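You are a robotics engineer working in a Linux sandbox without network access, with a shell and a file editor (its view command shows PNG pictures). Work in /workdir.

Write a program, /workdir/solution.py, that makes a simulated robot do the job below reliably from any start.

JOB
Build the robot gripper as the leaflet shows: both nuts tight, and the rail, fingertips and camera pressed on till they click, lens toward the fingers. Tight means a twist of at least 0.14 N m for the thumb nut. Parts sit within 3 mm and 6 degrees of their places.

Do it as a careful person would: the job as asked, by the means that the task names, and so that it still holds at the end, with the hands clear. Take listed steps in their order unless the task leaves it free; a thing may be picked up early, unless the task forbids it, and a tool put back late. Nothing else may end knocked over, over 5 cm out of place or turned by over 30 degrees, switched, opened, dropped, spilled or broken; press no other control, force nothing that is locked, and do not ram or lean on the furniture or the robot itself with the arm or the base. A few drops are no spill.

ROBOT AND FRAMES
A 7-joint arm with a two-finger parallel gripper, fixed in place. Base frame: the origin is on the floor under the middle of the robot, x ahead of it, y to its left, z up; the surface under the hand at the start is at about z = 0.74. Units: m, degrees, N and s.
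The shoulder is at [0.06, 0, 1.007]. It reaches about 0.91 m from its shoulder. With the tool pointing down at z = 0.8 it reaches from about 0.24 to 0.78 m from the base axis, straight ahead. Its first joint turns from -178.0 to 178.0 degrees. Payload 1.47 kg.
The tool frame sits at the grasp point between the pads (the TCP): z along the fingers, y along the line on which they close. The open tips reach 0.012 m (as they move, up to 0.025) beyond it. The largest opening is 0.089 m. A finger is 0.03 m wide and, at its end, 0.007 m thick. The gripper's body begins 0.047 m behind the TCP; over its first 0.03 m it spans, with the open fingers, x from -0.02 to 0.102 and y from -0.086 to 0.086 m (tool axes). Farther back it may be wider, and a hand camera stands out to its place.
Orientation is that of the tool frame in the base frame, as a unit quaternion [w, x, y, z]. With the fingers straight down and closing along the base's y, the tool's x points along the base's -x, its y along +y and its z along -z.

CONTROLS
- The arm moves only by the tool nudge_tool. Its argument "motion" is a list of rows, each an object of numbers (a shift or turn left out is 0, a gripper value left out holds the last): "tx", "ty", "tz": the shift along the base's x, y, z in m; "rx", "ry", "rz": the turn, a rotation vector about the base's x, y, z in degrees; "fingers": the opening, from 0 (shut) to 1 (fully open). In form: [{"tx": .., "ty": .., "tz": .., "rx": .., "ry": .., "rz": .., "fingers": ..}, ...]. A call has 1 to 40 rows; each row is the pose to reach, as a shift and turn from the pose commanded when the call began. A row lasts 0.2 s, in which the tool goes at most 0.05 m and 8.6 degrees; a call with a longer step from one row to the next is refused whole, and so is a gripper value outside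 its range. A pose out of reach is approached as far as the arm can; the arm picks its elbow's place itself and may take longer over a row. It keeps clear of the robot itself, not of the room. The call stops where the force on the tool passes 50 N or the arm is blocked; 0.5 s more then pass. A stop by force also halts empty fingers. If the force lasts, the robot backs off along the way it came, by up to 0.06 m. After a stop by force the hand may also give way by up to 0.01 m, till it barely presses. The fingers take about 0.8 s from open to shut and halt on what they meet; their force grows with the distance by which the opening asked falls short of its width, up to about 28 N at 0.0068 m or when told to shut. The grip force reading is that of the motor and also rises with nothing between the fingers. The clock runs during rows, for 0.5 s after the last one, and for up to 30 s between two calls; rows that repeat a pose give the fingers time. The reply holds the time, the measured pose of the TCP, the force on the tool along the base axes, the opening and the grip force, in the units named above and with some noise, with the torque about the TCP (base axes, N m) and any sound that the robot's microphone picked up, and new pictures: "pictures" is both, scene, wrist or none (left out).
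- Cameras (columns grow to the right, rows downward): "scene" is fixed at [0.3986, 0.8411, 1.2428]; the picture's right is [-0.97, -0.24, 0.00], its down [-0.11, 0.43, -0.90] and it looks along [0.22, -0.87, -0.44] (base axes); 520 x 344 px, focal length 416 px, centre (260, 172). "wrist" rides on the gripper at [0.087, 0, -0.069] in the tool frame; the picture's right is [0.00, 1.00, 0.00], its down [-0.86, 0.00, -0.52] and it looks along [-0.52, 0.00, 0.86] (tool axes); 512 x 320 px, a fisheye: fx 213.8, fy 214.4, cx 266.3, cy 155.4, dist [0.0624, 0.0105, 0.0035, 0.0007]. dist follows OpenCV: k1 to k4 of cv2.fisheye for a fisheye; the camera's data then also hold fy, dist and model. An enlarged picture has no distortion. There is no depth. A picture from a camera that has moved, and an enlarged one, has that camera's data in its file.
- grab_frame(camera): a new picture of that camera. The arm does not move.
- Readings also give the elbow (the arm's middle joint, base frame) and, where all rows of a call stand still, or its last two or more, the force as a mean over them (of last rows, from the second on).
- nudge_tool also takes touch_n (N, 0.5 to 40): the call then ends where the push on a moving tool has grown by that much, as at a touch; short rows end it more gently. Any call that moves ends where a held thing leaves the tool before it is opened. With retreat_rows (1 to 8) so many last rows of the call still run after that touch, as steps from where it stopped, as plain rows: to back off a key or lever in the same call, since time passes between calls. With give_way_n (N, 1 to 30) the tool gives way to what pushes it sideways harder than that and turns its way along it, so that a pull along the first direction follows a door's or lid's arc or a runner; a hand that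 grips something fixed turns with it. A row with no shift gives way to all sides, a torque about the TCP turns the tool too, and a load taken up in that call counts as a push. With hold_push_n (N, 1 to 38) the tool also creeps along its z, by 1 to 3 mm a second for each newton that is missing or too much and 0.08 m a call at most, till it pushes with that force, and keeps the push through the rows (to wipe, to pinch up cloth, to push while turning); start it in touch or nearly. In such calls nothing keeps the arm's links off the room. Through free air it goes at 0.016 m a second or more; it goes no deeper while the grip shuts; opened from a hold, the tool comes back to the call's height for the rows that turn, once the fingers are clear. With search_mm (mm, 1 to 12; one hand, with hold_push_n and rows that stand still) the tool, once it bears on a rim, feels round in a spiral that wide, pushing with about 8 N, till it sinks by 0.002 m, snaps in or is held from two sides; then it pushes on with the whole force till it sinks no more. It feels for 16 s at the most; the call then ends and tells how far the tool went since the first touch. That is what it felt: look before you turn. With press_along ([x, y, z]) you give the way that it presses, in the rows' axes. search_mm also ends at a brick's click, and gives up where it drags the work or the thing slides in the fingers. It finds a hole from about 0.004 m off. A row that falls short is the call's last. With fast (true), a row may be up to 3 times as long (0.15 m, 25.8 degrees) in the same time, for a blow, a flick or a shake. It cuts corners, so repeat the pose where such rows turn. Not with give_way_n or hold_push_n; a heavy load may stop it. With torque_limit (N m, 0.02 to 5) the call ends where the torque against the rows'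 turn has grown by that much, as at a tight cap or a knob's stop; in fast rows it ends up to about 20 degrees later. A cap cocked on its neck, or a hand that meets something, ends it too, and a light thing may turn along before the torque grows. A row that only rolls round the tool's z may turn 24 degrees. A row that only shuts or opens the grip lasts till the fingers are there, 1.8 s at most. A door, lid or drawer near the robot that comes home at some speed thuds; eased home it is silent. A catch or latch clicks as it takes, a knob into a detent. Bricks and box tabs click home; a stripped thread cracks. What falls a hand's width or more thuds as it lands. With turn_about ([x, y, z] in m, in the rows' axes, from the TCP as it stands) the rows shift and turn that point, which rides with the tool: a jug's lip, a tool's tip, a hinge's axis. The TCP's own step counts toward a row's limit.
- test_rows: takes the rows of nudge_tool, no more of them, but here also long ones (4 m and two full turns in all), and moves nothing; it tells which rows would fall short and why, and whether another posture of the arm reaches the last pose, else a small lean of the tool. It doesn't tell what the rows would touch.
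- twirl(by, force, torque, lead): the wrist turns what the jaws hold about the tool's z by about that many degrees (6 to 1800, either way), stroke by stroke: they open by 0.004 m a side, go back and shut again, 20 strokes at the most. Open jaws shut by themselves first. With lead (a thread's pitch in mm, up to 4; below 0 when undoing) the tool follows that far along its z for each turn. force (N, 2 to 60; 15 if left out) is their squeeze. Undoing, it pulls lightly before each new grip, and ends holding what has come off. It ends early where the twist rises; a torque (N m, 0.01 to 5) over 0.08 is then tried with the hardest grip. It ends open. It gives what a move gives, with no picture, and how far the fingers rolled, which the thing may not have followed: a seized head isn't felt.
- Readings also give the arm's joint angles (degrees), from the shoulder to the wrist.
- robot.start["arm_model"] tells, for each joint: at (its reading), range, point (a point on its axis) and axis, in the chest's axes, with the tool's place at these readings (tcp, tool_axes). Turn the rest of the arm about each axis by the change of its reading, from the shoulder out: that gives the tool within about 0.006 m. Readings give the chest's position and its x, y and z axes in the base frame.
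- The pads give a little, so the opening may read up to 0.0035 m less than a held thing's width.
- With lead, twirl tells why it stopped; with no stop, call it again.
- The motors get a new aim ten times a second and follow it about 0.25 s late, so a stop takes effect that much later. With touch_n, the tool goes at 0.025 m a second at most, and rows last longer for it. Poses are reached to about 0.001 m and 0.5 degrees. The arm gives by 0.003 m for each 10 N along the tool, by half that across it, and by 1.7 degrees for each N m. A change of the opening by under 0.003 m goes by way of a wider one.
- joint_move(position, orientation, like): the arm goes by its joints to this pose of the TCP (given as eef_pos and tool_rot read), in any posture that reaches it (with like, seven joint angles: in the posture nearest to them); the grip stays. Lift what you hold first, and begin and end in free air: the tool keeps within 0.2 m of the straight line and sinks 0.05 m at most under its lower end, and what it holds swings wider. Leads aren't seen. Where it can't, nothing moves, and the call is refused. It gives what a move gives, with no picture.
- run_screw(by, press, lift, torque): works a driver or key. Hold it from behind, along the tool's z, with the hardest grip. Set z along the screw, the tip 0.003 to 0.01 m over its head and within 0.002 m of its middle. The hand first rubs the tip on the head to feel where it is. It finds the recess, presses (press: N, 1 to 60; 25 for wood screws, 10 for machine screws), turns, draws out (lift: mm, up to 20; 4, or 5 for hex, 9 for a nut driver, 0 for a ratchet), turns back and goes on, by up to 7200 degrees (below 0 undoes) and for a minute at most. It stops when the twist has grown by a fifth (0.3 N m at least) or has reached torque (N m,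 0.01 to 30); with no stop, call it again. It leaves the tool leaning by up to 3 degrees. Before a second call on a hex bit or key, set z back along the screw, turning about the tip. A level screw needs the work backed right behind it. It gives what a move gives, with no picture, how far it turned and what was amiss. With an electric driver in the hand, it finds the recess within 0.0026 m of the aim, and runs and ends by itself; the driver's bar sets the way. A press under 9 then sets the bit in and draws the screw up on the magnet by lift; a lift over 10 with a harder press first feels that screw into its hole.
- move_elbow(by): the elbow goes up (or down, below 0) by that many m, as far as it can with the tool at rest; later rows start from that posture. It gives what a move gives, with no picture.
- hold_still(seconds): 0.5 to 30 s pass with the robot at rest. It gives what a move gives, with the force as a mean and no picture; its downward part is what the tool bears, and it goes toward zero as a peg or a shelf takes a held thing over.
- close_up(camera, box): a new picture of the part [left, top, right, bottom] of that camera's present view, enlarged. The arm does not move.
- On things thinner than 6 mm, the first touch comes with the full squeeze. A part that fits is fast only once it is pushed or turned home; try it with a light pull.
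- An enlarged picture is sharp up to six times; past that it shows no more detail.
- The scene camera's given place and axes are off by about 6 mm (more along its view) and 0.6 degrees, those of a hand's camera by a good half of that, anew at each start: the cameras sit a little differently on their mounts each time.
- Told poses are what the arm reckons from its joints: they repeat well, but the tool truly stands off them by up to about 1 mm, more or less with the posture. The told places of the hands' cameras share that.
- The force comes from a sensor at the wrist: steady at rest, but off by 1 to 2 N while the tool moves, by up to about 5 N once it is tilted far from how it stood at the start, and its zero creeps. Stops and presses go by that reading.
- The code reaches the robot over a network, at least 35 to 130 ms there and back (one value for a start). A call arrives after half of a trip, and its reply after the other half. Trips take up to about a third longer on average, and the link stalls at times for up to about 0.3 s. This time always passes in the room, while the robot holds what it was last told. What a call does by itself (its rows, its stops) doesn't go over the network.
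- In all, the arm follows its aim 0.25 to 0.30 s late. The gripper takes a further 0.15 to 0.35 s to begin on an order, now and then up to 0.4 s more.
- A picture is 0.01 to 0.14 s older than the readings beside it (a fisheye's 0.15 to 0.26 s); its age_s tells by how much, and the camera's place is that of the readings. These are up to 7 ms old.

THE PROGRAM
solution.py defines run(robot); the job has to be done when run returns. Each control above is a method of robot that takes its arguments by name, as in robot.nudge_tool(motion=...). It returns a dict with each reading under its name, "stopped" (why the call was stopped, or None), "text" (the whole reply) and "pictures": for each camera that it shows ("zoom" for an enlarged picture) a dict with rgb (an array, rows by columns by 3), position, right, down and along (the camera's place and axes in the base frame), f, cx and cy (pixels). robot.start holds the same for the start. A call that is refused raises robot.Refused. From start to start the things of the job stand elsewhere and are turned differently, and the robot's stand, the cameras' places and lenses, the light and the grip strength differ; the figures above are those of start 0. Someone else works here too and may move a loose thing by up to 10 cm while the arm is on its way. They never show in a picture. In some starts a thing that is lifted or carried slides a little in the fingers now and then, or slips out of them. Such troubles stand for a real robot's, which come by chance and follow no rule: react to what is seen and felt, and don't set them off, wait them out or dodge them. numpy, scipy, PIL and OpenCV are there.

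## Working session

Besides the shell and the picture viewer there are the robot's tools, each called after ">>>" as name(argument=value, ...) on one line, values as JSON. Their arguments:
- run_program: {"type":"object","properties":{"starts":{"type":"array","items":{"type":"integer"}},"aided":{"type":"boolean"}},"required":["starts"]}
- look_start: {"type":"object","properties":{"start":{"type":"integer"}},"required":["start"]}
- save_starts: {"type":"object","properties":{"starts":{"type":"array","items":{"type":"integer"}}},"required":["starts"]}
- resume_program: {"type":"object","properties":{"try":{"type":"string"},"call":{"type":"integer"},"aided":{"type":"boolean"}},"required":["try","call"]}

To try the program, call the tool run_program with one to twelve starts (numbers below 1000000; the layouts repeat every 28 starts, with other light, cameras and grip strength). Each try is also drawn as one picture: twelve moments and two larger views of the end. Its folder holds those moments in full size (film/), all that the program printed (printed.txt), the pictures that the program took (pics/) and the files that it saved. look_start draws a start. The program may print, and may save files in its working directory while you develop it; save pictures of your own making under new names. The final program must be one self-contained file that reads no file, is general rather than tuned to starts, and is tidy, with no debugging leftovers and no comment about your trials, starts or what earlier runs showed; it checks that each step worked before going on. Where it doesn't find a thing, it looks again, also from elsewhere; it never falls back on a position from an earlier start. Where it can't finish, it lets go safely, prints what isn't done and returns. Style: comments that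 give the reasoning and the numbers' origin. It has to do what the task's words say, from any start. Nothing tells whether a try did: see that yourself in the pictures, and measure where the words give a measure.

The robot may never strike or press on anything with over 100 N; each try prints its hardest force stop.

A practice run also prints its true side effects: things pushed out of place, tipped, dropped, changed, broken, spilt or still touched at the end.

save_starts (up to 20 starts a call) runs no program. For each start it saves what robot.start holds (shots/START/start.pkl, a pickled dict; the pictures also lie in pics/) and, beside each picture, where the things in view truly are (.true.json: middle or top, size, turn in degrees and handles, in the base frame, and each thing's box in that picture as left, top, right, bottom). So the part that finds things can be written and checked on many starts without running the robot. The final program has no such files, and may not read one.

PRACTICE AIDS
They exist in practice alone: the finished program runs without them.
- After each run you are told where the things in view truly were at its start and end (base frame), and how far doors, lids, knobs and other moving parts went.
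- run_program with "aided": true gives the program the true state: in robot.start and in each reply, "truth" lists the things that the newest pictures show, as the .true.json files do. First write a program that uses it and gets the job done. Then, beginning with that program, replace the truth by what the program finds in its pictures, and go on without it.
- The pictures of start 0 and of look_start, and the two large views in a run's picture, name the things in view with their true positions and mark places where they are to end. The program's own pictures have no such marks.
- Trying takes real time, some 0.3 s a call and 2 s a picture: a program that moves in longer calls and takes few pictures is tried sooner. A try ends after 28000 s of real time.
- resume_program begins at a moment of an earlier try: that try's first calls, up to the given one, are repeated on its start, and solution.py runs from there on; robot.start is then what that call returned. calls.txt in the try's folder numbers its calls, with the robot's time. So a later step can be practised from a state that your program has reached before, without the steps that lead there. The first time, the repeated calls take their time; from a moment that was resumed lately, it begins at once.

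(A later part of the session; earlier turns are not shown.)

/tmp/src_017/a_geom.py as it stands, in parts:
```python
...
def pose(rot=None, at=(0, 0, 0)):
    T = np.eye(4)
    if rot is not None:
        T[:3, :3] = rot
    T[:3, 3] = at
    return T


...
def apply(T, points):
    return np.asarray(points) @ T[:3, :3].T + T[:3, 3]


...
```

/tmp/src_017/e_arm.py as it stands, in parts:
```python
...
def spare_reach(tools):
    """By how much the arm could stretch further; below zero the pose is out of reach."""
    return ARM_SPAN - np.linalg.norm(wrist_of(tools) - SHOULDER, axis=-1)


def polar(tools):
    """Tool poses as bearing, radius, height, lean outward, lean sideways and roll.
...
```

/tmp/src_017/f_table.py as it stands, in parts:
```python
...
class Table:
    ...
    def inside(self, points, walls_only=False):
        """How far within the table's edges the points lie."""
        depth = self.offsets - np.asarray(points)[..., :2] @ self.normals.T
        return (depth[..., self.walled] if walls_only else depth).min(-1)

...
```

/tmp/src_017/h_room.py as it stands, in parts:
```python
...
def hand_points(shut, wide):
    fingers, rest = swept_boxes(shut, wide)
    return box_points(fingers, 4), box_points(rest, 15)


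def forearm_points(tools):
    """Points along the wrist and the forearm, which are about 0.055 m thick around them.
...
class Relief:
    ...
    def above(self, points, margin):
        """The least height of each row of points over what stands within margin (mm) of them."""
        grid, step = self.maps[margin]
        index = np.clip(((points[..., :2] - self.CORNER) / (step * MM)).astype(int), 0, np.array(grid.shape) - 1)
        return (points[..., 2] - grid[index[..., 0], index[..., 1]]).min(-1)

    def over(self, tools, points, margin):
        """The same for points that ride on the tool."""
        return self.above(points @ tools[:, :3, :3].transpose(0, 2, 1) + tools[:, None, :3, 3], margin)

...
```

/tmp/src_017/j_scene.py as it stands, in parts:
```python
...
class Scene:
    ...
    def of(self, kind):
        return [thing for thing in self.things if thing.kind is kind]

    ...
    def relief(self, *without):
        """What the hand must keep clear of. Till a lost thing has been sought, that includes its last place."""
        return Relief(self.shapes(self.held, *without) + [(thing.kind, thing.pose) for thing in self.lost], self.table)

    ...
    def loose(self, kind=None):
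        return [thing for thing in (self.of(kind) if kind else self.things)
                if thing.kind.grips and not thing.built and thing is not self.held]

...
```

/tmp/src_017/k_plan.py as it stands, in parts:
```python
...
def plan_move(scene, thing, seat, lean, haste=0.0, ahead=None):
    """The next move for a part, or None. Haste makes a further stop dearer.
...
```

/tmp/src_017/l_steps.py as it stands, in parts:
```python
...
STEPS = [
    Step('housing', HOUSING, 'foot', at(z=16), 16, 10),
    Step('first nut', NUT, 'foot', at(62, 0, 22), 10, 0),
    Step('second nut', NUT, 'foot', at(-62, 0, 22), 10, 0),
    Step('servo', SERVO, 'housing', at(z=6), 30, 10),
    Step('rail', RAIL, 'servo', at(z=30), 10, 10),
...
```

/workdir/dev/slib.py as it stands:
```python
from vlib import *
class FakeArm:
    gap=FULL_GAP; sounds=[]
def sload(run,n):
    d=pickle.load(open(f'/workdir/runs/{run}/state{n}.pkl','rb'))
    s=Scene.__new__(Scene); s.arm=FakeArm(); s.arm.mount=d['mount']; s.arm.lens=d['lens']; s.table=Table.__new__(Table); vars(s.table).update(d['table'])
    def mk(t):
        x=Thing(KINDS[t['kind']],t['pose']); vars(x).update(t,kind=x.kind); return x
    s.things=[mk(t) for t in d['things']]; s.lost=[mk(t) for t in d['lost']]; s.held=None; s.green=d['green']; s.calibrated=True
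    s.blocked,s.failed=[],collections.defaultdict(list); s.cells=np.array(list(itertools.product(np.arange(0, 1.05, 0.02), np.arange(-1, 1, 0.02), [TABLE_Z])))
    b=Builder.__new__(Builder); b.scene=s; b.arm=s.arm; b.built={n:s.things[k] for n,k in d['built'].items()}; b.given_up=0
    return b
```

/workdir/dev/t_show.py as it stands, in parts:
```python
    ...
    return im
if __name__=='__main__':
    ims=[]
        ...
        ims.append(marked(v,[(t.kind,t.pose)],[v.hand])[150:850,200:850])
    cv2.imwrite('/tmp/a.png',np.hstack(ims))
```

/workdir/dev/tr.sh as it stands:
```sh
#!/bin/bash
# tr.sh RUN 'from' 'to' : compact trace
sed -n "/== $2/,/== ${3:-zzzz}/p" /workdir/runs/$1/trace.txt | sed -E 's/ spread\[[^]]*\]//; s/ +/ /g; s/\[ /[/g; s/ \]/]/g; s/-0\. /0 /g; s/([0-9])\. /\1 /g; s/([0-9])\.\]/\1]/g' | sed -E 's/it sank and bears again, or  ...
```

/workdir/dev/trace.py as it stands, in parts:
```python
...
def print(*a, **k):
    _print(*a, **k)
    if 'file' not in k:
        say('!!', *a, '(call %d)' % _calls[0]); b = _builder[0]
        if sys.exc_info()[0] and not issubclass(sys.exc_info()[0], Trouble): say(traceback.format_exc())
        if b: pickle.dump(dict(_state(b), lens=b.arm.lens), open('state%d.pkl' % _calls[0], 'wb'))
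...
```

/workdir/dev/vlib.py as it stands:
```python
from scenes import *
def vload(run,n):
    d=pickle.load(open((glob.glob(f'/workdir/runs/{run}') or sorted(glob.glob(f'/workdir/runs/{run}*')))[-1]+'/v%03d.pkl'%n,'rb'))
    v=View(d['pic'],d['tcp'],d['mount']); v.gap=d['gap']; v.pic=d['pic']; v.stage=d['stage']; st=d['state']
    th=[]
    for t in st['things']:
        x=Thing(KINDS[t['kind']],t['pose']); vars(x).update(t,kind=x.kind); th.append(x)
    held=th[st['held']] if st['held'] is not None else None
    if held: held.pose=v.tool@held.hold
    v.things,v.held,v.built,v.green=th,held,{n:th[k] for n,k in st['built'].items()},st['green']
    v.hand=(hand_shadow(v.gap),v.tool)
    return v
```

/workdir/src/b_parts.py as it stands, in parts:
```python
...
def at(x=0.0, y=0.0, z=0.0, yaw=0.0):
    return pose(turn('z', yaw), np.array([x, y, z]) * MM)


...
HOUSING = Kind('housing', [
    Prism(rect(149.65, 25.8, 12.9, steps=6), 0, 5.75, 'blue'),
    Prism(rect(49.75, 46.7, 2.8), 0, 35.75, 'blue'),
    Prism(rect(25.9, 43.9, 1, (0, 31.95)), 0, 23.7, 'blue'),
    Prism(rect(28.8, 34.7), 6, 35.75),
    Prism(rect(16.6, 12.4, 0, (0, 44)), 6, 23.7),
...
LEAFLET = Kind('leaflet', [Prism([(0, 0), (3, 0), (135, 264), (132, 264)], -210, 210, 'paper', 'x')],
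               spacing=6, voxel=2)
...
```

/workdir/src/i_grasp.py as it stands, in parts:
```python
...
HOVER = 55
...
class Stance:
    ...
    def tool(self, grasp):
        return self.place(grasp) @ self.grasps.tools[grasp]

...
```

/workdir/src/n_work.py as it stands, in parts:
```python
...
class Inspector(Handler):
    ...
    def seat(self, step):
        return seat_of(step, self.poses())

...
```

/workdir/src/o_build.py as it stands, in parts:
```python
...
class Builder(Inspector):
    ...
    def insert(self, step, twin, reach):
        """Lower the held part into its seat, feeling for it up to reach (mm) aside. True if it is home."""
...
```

```bash
cd /workdir && grep -h "out of reach" runs/01[5678]*/trace.txt | grep -v move_elbow | sed -E 's/.*(\{.*)/\1/' | sed -E 's/[0-9]+/N/g' | cut -c1-230 | sort | uniq -c | sort -rn | head -5; grep -c "out of reach.*row [0-9]* (" runs/01[5678]*/trace.txt | grep -v ':0'; W=150 dev/tr.sh 018_start22 'housing  try 0' 'housing  try 4' | grep -v -E '^ (wide|fit)' | head -60
```

```text
     35 {'out of reach, approached as far as the arm can': 'row N (row N: joint N, N at its end (N is at the shoulder); short by N.N m and N.N degrees)'}
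     30 {'out of reach, approached as far as the arm can': 'row N (row N: the arm is stretched; short by N.N m and N.N degrees)'}
     18 {'out of reach, approached as far as the arm can': 'row N (row N: joint N at its end (N is at the shoulder); short by N.N m and N.N degrees)'}
runs/016_start26/trace.txt:28
runs/016_start8/trace.txt:1
runs/018_start18/trace.txt:46
runs/018_start23/trace.txt:8
== housing try 0 (call 21) cpu 18
 take housing cost2.2 w47 lean5 tcp[1.7 0 49.8]
!! At the housing: there is no free way for the hand. (call 21)
 inspect foot
 #22 t51 11r d[-93.9 -329.2 -134.8] f1.00 -> went[-94.4 -329.2 -135.3] z842.7 F[-0.3 0.3 0.2] gap88.8
== housing try 1 (call 23) cpu 20
 take housing cost1.5 w47 lean5 tcp[13.66 0 48.76]
!! At the housing: there is no free way for the hand. (call 23)
 inspect foot
 #24 t53 1r d[-0.3 0.4 0.1] f1.00 -> went[0.6 0.5 0.8] z843.5 F[-0.1 0.1 0] gap88.8
== housing try 2 (call 25) cpu 20
 take housing cost0.9 w47 lean10 tcp[-8.97 0 48.56]
!! At the housing: there is no free way for the hand. (call 25)
 inspect foot
 #26 t54 1r d[-0.5 -0.5 -0.1] f1.00 -> went[-1.1 -0.6 -0.3] z843.2 F[-0.1 0.2 0] gap88.8
== housing try 3 (call 27) cpu 21
 take housing cost1.0 w50 lean10 tcp[0 4.51 47.42]
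 #28 t59 17r d[70.6 443.7 -1.6] f0.66 -> went[70.6 444 -1.5] z841.7 F[0.1 0.2 -0.2] gap58.7
 #30 t62 14r d[1.7 7.4 -54.2] touch_n=4 -> went[1.5 6.8 -54.3] z787.4 F[-0.3 0.2 -0.1] gap58.7
 #31 t64 1r d[0 0 0] f0.00 -> went[0.2 -0.1 0.3] z787.7 F[0.1 0.4 0.2] gap50.2
 put_in housing 
 #32 t69 20r d[-37 -450.7 41.2] -> went[-36.8 -450 41.1] z828.8 F[-0.3 0.1 -1.1] gap50.2
 #34 t70 1r d[0.1 -0.3 -3.8] -> went[0.3 0 -3.9] z824.9 F[0 0.3 -1] gap50.2
 #35 t74 21r d[-0.1 -0.1 -25] touch_n=4 -> went[-0.3 -0.8 -20.9] z804.0 F[-0.6 0.2 -0.1] gap50.2 STOP row 20: touch
 #36 t75 1r d[0 0 0] f0.67 -> went[0 0.1 0.1] z804.1 F[-0.1 0.3 -0.1] gap59.1
 #37 t77 3r d[6.1 0.3 34.5] -> went[6.7 0.3 35.3] z839.4 F[-0.1 0 0.2] gap59.1
 inspect housing
== servo try 0 (call 38) cpu 22
 take servo cost0.3 w28 lean0 tcp[0 0 56.57]
 #39 t80 6r d[-106.9 79.1 12.8] f0.42 -> went[-107.3 79.5 11.9] z851.3 F[0.2 0.1 -0.3] gap37.3
 #41 t84 14r d[-0.4 -0.7 -54.9] touch_n=4 -> went[-0.7 -0.2 -54.8] z796.5 F[-0.2 0.3 0] gap37.3
 #42 t85 1r d[0 0 0] f0.00 -> went[0.1 -0.8 0] z796.5 F[-0.1 0.4 -0.1] gap28.1
 put_in servo 
 #43 t87 8r d[96.6 -79.3 60.9] -> went[97 -79.6 61.1] z857.6 F[-0.3 0.2 -0.8] gap28.1
 #45 t88 2r d[0.4 0.7 -4.3] -> went[-0.3 1 -4.1] z853.5 F[-0.1 0.2 -0.8] gap28.1
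 #46 t95 32r d[0.1 0 -39.1] touch_n=4 -> went[0.1 0.3 -34.9] z818.6 F[-0.2 0 0] gap28.1 STOP row 30: touch
 #47 t97 1r d[0 0 0] f0.42 -> went[0 0 0] z818.6 F[-0.1 0.1 0.1] gap37.3
 #48 t98 3r d[0.4 0.1 35] -> went[0.5 -0.1 34.9] z853.5 F[0 0.2 -0.3] gap37.3
 inspect servo
== rail try 0 (call 49) cpu 24
 take rail cost1.1 w47 lean0 tcp[0 0 24.73]
 #50 t102 14r d[158.9 190.6 -33.8] f0.63 -> went[159.2 191.3 -33.9] z819.6 F[-0.3 0.1 0] gap56.1
 #52 t106 14r d[-0.8 -0.7 -55] touch_n=4 -> went[-1.5 -1.6 -55.1] z764.5 F[0.1 0.2 0] gap56.1
 #53 t108 1r d[0 0 0] f0.00 -> went[0 -0.4 0.2] z764.7 F[-0.4 -0.1 0.1] gap46.9
 put_in rail 
 #54 t110 11r d[-159.3 -190.7 71] -> went[-159.2 -190.4 70.7] z835.4 F[0.3 -0.1 -2.6] gap46.9
 #56 t112 2r d[0.3 0.5 -4.3] -> went[0.5 0.7 -3.8] z831.6 F[-0.3 0 -2.5] gap46.9
 #57 t115 16r d[0 0 -19.1] touch_n=4 -> went[0 -0.2 -13.3] z818.3 F[-0.7 0 -1] gap46.9 STOP row 14: touch
 #58 t117 21r d[0 0 -12] touch_n=8 -> went[-0.7 0.2 -1.3] z817.0 F[-0.7 0 -2] gap46.9 STOP row 8: touch {'heard': 'snap'}
 #59 t119 1r d[0 0 0] f0.63 -> went[0.6 0.5 0.1] z817.1 F[0 0.4 0] gap55.1
 #60 t120 3r d[0.2 0.9 35.1] -> went[0.2 1 34.9] z852.0 F[0.2 0 -0.8] gap55.4
 inspect rail
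== crank try 0 (call 61) cpu 26
 take crank cost0.5 w18 lean0 tcp[0 0 26.7]
 #62 t126 24r d[126.6 32 -30.4] f0.30 -> went[127.4 31.5 -30.3] z821.7 F[-0.2 0.1 -0.1] gap26.4
 #64 t129 14r d[-1.2 -1 -55] touch_n=4 -> went[-1.7 -1 -55.2] z766.5 F[-0.2 0 -0.2] gap26.4
 #65 t131 1r d[0 0 0] f0.00 -> went[0 -0.3 0.1] z766.6 F[-0.2 0.1 -0.1] gap17.5
 put_in crank 
 #66 t134 15r d[-125.3 -31 85] -> went[-125.5 -30.7 84.5] z851.1 F[0.2 0.2 -0.5] gap17.5
!! At the crank: the crank does not sit in the fingers as it should. (call 67)
```

```bash
cd /workdir/dev && cat > /tmp/t1.py <<'EOF'
import sys; sys.path.insert(0,'/workdir/dev')
from slib import *
b=sload('018_start22',23); s=b.scene
th=s.loose(HOUSING)[0]; m=plan_move(s,th,b.seat(STEPS[0]),10)
goal=m.tool@at(z=-HOVER); print(polar(goal), spare_reach(goal))
R=s.relief()
f,r=hand_points(0.09,0.09)
print('over',R.over(goal[None],np.vstack([f[::3],r]),20),R.over(goal[None],np.vstack([f[::3],r]),8), R.above(forearm_points(goal[None]),56)-0.055)
pts=apply(goal,np.vstack([f[::3],r])); d=np.array([R.above(p[None],20) for p in pts]); print(pts[d.argmin()], s.table.inside(pts[d.argmin()],walls_only=True))
print([ (t.kind.name,t.pose[:3,3]) for t in s.of(LEAFLET)])
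EOF
python /tmp/t1.py; cd ..; W=170 dev/tr.sh 018_start22 'crank  try 0' 'crank  try 2' | sed -n '6,22p'; cat src/f_table.py | head -70
```

```text
[ 39.95   0.72   0.84   2.55  -4.3  -59.36] 0.006856591696743908
over [-1.13] [0.07] [0.26]
[0.62 0.55 0.87] 0.02023781179315387
[('leaflet', array([ 0.79, -0.09,  0.74])), ('leaflet', array([ 0.79, -0.09,  0.74]))]
 #65 t131 1r d[0 0 0] f0.00 -> went[0 -0.3 0.1] z766.6 F[-0.2 0.1 -0.1] gap17.5
 put_in crank 
 #66 t134 15r d[-125.3 -31 85] -> went[-125.5 -30.7 84.5] z851.1 F[0.2 0.2 -0.5] gap17.5
 wide v25 build: share 0.77 n264 d[0.7 0.3 0.1] r[0 0 0.2]
 fit v25 crank: share 0.42 n57 d[-0.3 0 0] r[-0.1 -0.2 -0.4]
 wide v25 crank: share 0.55 n74 d[-0.7 0.2 6.4] r[0 1 -0.2]
!! At the crank: the crank does not sit in the fingers as it should. (call 67)
 put_aside 
 set_down 
 #68 t136 9r d[-136.1 113.7 -70.9] -> went[-55.9 21.6 -0.8] z850.3 F[-1.1 1.5 -0.7] gap0.0 STOP row 4: the held thing left the tool
!! While setting a part down: the crank left the fingers. (call 68)
 #69 t138 6r d[-42.9 15.8 127.7] f1.00 -> went[-40.5 15.2 128.2] z978.5 F[-0.1 0.2 -0.2] gap88.8
 detect(1 scans): new ['crank r0.37 z750 up[0 0 1]']; missing []
 inspect all
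 #71 t140 6r d[65.5 -38.1 -91.1] f1.00 -> went[65.7 -38.8 -91.3] z887.2 F[-0.1 0.1 0] gap88.8
 wide v27 build: share 0.77 n637 d[-0.7 -0.3 -0.1] r[0 0 -0.1]
 fit v27 foot: share 0.92 n187 d[-0.1 0.6 -0] r[0 0 -0.3]


# ---------------------------------------------------------------------------
# The table's outline
# ---------------------------------------------------------------------------

TABLE_Z = 0.74


def hue(log):
    """Two numbers for the colour of log RGB values, free of brightness: red and blue against green."""
    return log[..., ::2] - log[..., 1:2]


def commonest(hues):
    """The densest spot among the hues, found by shifting a shrinking window."""
    middle = np.median(hues, 0)
    for width in (0.2, 0.1, 0.06, 0.04, 0.04):
        weight = np.exp(-((hues - middle) ** 2).sum(1) / (2 * width ** 2)) + 1e-12
        middle = weight @ hues / weight.sum()
    return middle


def table_outline(pictures):
    """The table's corners, from where both start pictures show its colour on the table's plane."""
    cell = 0.01
    x, y = np.meshgrid(np.arange(-0.1, 1.3, cell), np.arange(-1.2, 1.2, cell), indexing='ij')
    plane = np.stack([x, y, np.full_like(x, TABLE_Z)], -1)
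    ahead = (x > 0.3) & (np.hypot(x, y) < 0.7)
    table = np.zeros(x.shape, np.uint8)
    for picture in pictures.values():
        local = (plane - picture['position']) @ np.c_[picture['right'], picture['down'], picture['along']]
        if 'dist' in picture:
            pixels = fisheye_pixels(picture, local)
        else:
            pixels = local[..., :2] / np.maximum(local[..., 2:], 0.01) * picture['f'] + (picture['cx'], picture['cy'])
        rgb = lookup(cv2.GaussianBlur(picture['rgb'].astype(np.float32), (0, 0), 1), pixels)
        shown = ((pixels > 0) & (pixels < picture['rgb'].shape[1::-1])).all(-1) & (rgb.mean(-1) > 35)
        hues = hue(np.log(rgb + 12))
        # The table is green, so it is among the greener half of what lies ahead.
        near = hues[shown & ahead]
        own = commonest(near[near.sum(1) <= np.median(near.sum(1))])
        table |= cv2.morphologyEx((shown & (np.linalg.norm(hues - own, axis=-1) < 0.07)).astype(np.uint8),
                                  cv2.MORPH_OPEN, np.ones((5, 5)))
    count, labels = cv2.connectedComponents(table)
    largest = 1 + np.bincount(labels.ravel(), minlength=count)[1:].argmax()
    return cv2.boxPoints(cv2.minAreaRect(plane[labels == largest][:, :2].astype(np.float32))).astype(float)


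class Table:
    """The work surface. Walls may stand at any of its edges but the robot's."""

    def __init__(self, pictures):
        corners = table_outline(pictures)
        mids = (corners + np.roll(corners, -1, 0)) / 2
        self.normals = unit(mids - corners.mean(0))
        self.offsets = (self.normals * mids).sum(1)
        self.walled = self.normals @ SHOULDER[:2] < self.offsets

    def inside(self, points, walls_only=False):
        """How far within the table's edges the points lie."""
        depth = self.offsets - np.asarray(points)[..., :2] @ self.normals.T
        return (depth[..., self.walled] if walls_only else depth).min(-1)

    def widen(self, points):
        """Take in points where closer pictures showed the table: glare may have hidden some of it."""
        self.offsets = np.maximum(self.offsets, np.percentile(points @ self.normals.T, 99.8, axis=0))
```

```bash
cd /workdir && W=150 dev/tr.sh 018_start21 'servo  try 1' 'servo  try 4' | grep -v -E 'move_elbow|^ j ' | head -44; grep -n -B7 -A1 'does not sit' runs/018_start24/trace.txt | cut -c1-150 | head -22;  grep -B8 'out of its place' runs/018_start25/trace.txt | cut -c1-150
```

```text
== servo try 1 (call 86) cpu 104
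 take servo cost22.8 w28 lean50 tcp[0 23.53 0.05]
 #88 t236 14r d[64.4 289.1 -35.3] f0.42 -> went[64.7 289 -35.5] z828.3 F[0.5 -0.2 0.1] gap36.7
 wide v30 servo: share 0.64 n58 d[-0.1 -0.1 0] r[0 0 -1.2]
 wide v30 servo: share 0.61 n83 d[-0.3 0.9 -0] r[0 0 -1.2]
 wide v30 servo: share 0.61 n83 d[-0.3 0.9 -0] r[0 0 -1.2]
 wide v30 servo: share 0.64 n58 d[-0.1 -0.1 0] r[0 0 -1.2]
 #90 t239 14r d[22.7 35.6 -35.3] touch_n=4 -> went[22.3 35.8 -34.4] z793.9 F[0.4 -0.1 0] gap36.7
 #91 t240 1r d[0 0 0] f0.00 -> went[0.1 -0.1 0.2] z794.1 F[0.4 -0.1 0.4] gap28.8
 #92 t242 5r d[0 0 13.1] touch_n=15 -> went[0.3 -0.2 12.6] z806.7 F[0.3 -0.1 -0.7] gap28.8
 set_down 
 #93 t246 18r d[-66 -62.7 -12.1] -> went[-66.1 -63.1 -12] z794.7 F[-0.2 0 -0.6] gap28.8
 fit v31 servo: share 0.60 n46 d[0.1 -0.6 0.1] r[-0.3 -2.1 0.2]
 wide v31 servo: share 0.98 n69 d[-5.6 0.2 7.5] r[1.6 2.1 -2.8]
 #95 t250 17r d[1.8 9.6 -9.7] touch_n=3 -> went[1.7 10 -6] z788.7 F[0.1 0 0.1] gap28.8 STOP row 17: touch
!! At the servo: the servo met something where it was to be set down. (call 95)
 put_aside 
 set_down 
 #97 t253 5r d[-10.5 -63.7 7.2] -> went[-10 -63.8 7.5] z796.2 F[0 0 -0.6] gap28.8
 fit v32 servo: share 1.00 n71 d[-0.1 0.1 0] r[0 -0.7 0]
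 wide v32 servo: share 1.00 n71 d[0.1 0.1 -0.1] r[0.1 -1.6 0.1]
 #99 t255 6r d[-0.2 0 -11] touch_n=3 -> went[-0.6 0.3 -7.2] z789.0 F[-0.1 -0.1 0.3] gap28.8 STOP row 6: touch
!! While setting a part down: the servo met something where it was to be set down. (call 99)
 set_down 
 #100 t257 8r d[-46.2 -13.6 7] -> went[-46.3 -14.3 7.2] z796.2 F[0 -0.1 -0.5] gap28.8
 #101 t259 6r d[0 0.2 -11.1] touch_n=3 -> went[0 0.7 -7.3] z788.9 F[0.1 -0.1 0.6] gap28.8 STOP row 6: touch
 #102 t260 1r d[0 0 0] f0.42 -> went[0 0 0] z788.9 F[0 -0.2 0.1] gap37.2
 #103 t262 3r d[19.5 12.6 26.2] -> went[19.4 12.6 25.5] z814.4 F[0 -0.1 -0.2] gap37.2
 #104 t264 11r d[-177.7 -49.3 163.1] f1.00 -> went[-177.6 -48.9 163.9] z978.3 F[0.5 -0.2 0.1] gap88.8
 detect(1 scans): new ['servo r0.44 z767 up[0 0 1]']; missing []
 inspect all
 #106 t267 9r d[191.5 -159.1 -114.1] f1.00 -> went[191.5 -160.5 -114.9] z863.4 F[0.1 -0.2 0.1] gap88.8
 wide v34 build: share 0.91 n629 d[-0.1 0.3 -0.3] r[0 0 0]
 fit v34 foot: share 0.86 n225 d[0 0 -0] r[0 0 0]
 fit v34 housing: share 0.95 n400 d[0 0 0] r[0 0 -0]
== servo try 2 (call 107) cpu 108
 take servo cost-1.7 w28 lean0 tcp[0 0 56.57]
 #109 t272 9r d[-56.4 182.8 -12.1] f0.42 -> went[-55.6 183.6 -11.4] z852.3 F[0.3 -0.2 0.1] gap37.2
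 wide v35 servo: share 0.10 n18 d[0.3 0.4 -0] r[0 0 -0.2]
 wide v35 servo: share 0.09 n13 d[-0.8 0.4 0] r[0 0 3.7]
 wide v35 servo: share 0.09 n13 d[-0.8 0.4 0] r[0 0 3.7]
 wide v35 servo: share 0.10 n18 d[0.3 0.4 -0] r[0 0 -0.2]
!! At the servo: the servo is not where it was. (call 110)
 #111 t274 6r d[-17.8 1.6 126.2] f1.00 -> went[-18.4 1 125.3] z977.6 F[0.3 -0.1 0] gap88.8
224-  wide v43 slider: share 0.43 n68 d[0.8 5.4 0. ] r[ 0.   0.  -4.4]
225-  #132 t275 18r d[  2.9   4.6 -54.9] touch_n=4 -> went[  3.3   4.4 -55. ] z782.1 F[-0.3 -0.2  0.4] gap56.8
226-  #133 t277 1r d[0. 0. 0.] f0.00  -> went[0.4 0.3 0.5] z782.6 F[-0.3  0.1  2. ] gap47.7
227- set_down  
228-  #134 t282 18r d[-215.4 -125.2   14.5]  -> went[-216.  -125.4   13.4] z796.0 F[-0.1 -0.1 -0.2] gap47.7
229-  fit v44 slider: share 0.23 n26 d[ 0.7 -0.  -0. ] r[-0.1 -1.4  0.1]
230-  wide v44 slider: share 0.46 n55 d[ 3.5 -0.5 -3.1] r[ 0.1 -9.   0.5]
231:!! At the second slider: the slider does not sit in the fingers as it should. (call 135)
232- put_aside 
233- set_down 
234-  #136 t285 11r d[ 0.1 -0.9  0.1]  -> went[ 0.  -1.3  0.5] z796.5 F[-0.4 -0.1 -0.3] gap47.7
235-  fit v45 slider: share 0.25 n29 d[ 0.7 -0.  -0. ] r[-0.1 -1.1  0. ]
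236-  wide v45 slider: share 0.52 n74 d[-3.8 -0.7  6.9] r[-0.8 -1.6  1.8]
237:!! While setting a part down: the slider does not sit in the fingers as it should. (call 137)
238- set_down 
  #125 t242 18r d[-184.6  408.4   14.1]  -> went[-184.6  408.2   14.4] z783.5 F[-0.1 -0.1 -0.5] gap12.8
  fit v39 link: share 0.63 n55 d[0.4 0.  0.1] r[ 0.1  0.1 -0.2]
  wide v39 link: share 0.98 n89 d[ 1.5 -0.   1.7] r[-0.   2.2 -0.1]
  #127 t245 13r d[ -0.9   1.6 -10.7] touch_n=3 -> went[ -0.4   1.7 -11.3] z772.2 F[ 0.   0.  -0.8] gap12.8
  #128 t248 19r d[ -0.   -0.  -10.9] touch_n=2 -> went[ 0.   0.  -3.7] z768.5 F[ 0.1 -0.3  0.5] gap12.8 STOP row 9: touch
  #129 t249 1r d[0. 0. 0.] f0.24  -> went[0. 0. 0.] z768.5 F[ 0.1 -0.2 -0.4] gap22.0
  #130 t250 3r d[-13.9  24.2  21.1]  -> went[-14.4  23.8  20.9] z789.4 F[-0.1 -0.3 -0.8] gap22.0
== second link  try 1 (call 130) cpu 22
!! At the second link: the slider is out of its place. (call 130)
```

```bash
cd /workdir/dev && cat > drops.py <<'EOF'
from vlib import *
import re
def drops():
    out=[]
    for d in sorted(glob.glob('/workdir/runs/018_*')):
        for m in re.finditer(r'DROP (?:first |second )?(\w+) (\d+) (\d+)', open(d+'/printed.txt').read()):
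            if int(m[3])-int(m[2])>=2: out.append((os.path.basename(d),m[1],list(range(int(m[2]),int(m[3])+1))))
    return out
if __name__=='__main__':
    ims=[]
    for k,(r,n,vs) in enumerate(drops()):
        v=vload(r,vs[0]); im=(255*(v.pic['rgb'][:,:,::-1]/255.)**.7).astype(np.uint8); im=cv2.resize(im,(280,280),interpolation=cv2.INTER_AREA)
        cv2.putText(im,f'{k} {r[-2:]} {n}',(4,16),0,.55,(0,255,255),2); ims.append(im)
    while len(ims)%6: ims.append(ims[0]*0)
    cv2.imwrite('/tmp/a.png',np.vstack([np.hstack(ims[i:i+6]) for i in range(0,len(ims),6)])); print(len(drops()))
EOF
python drops.py
```

```text
29
```

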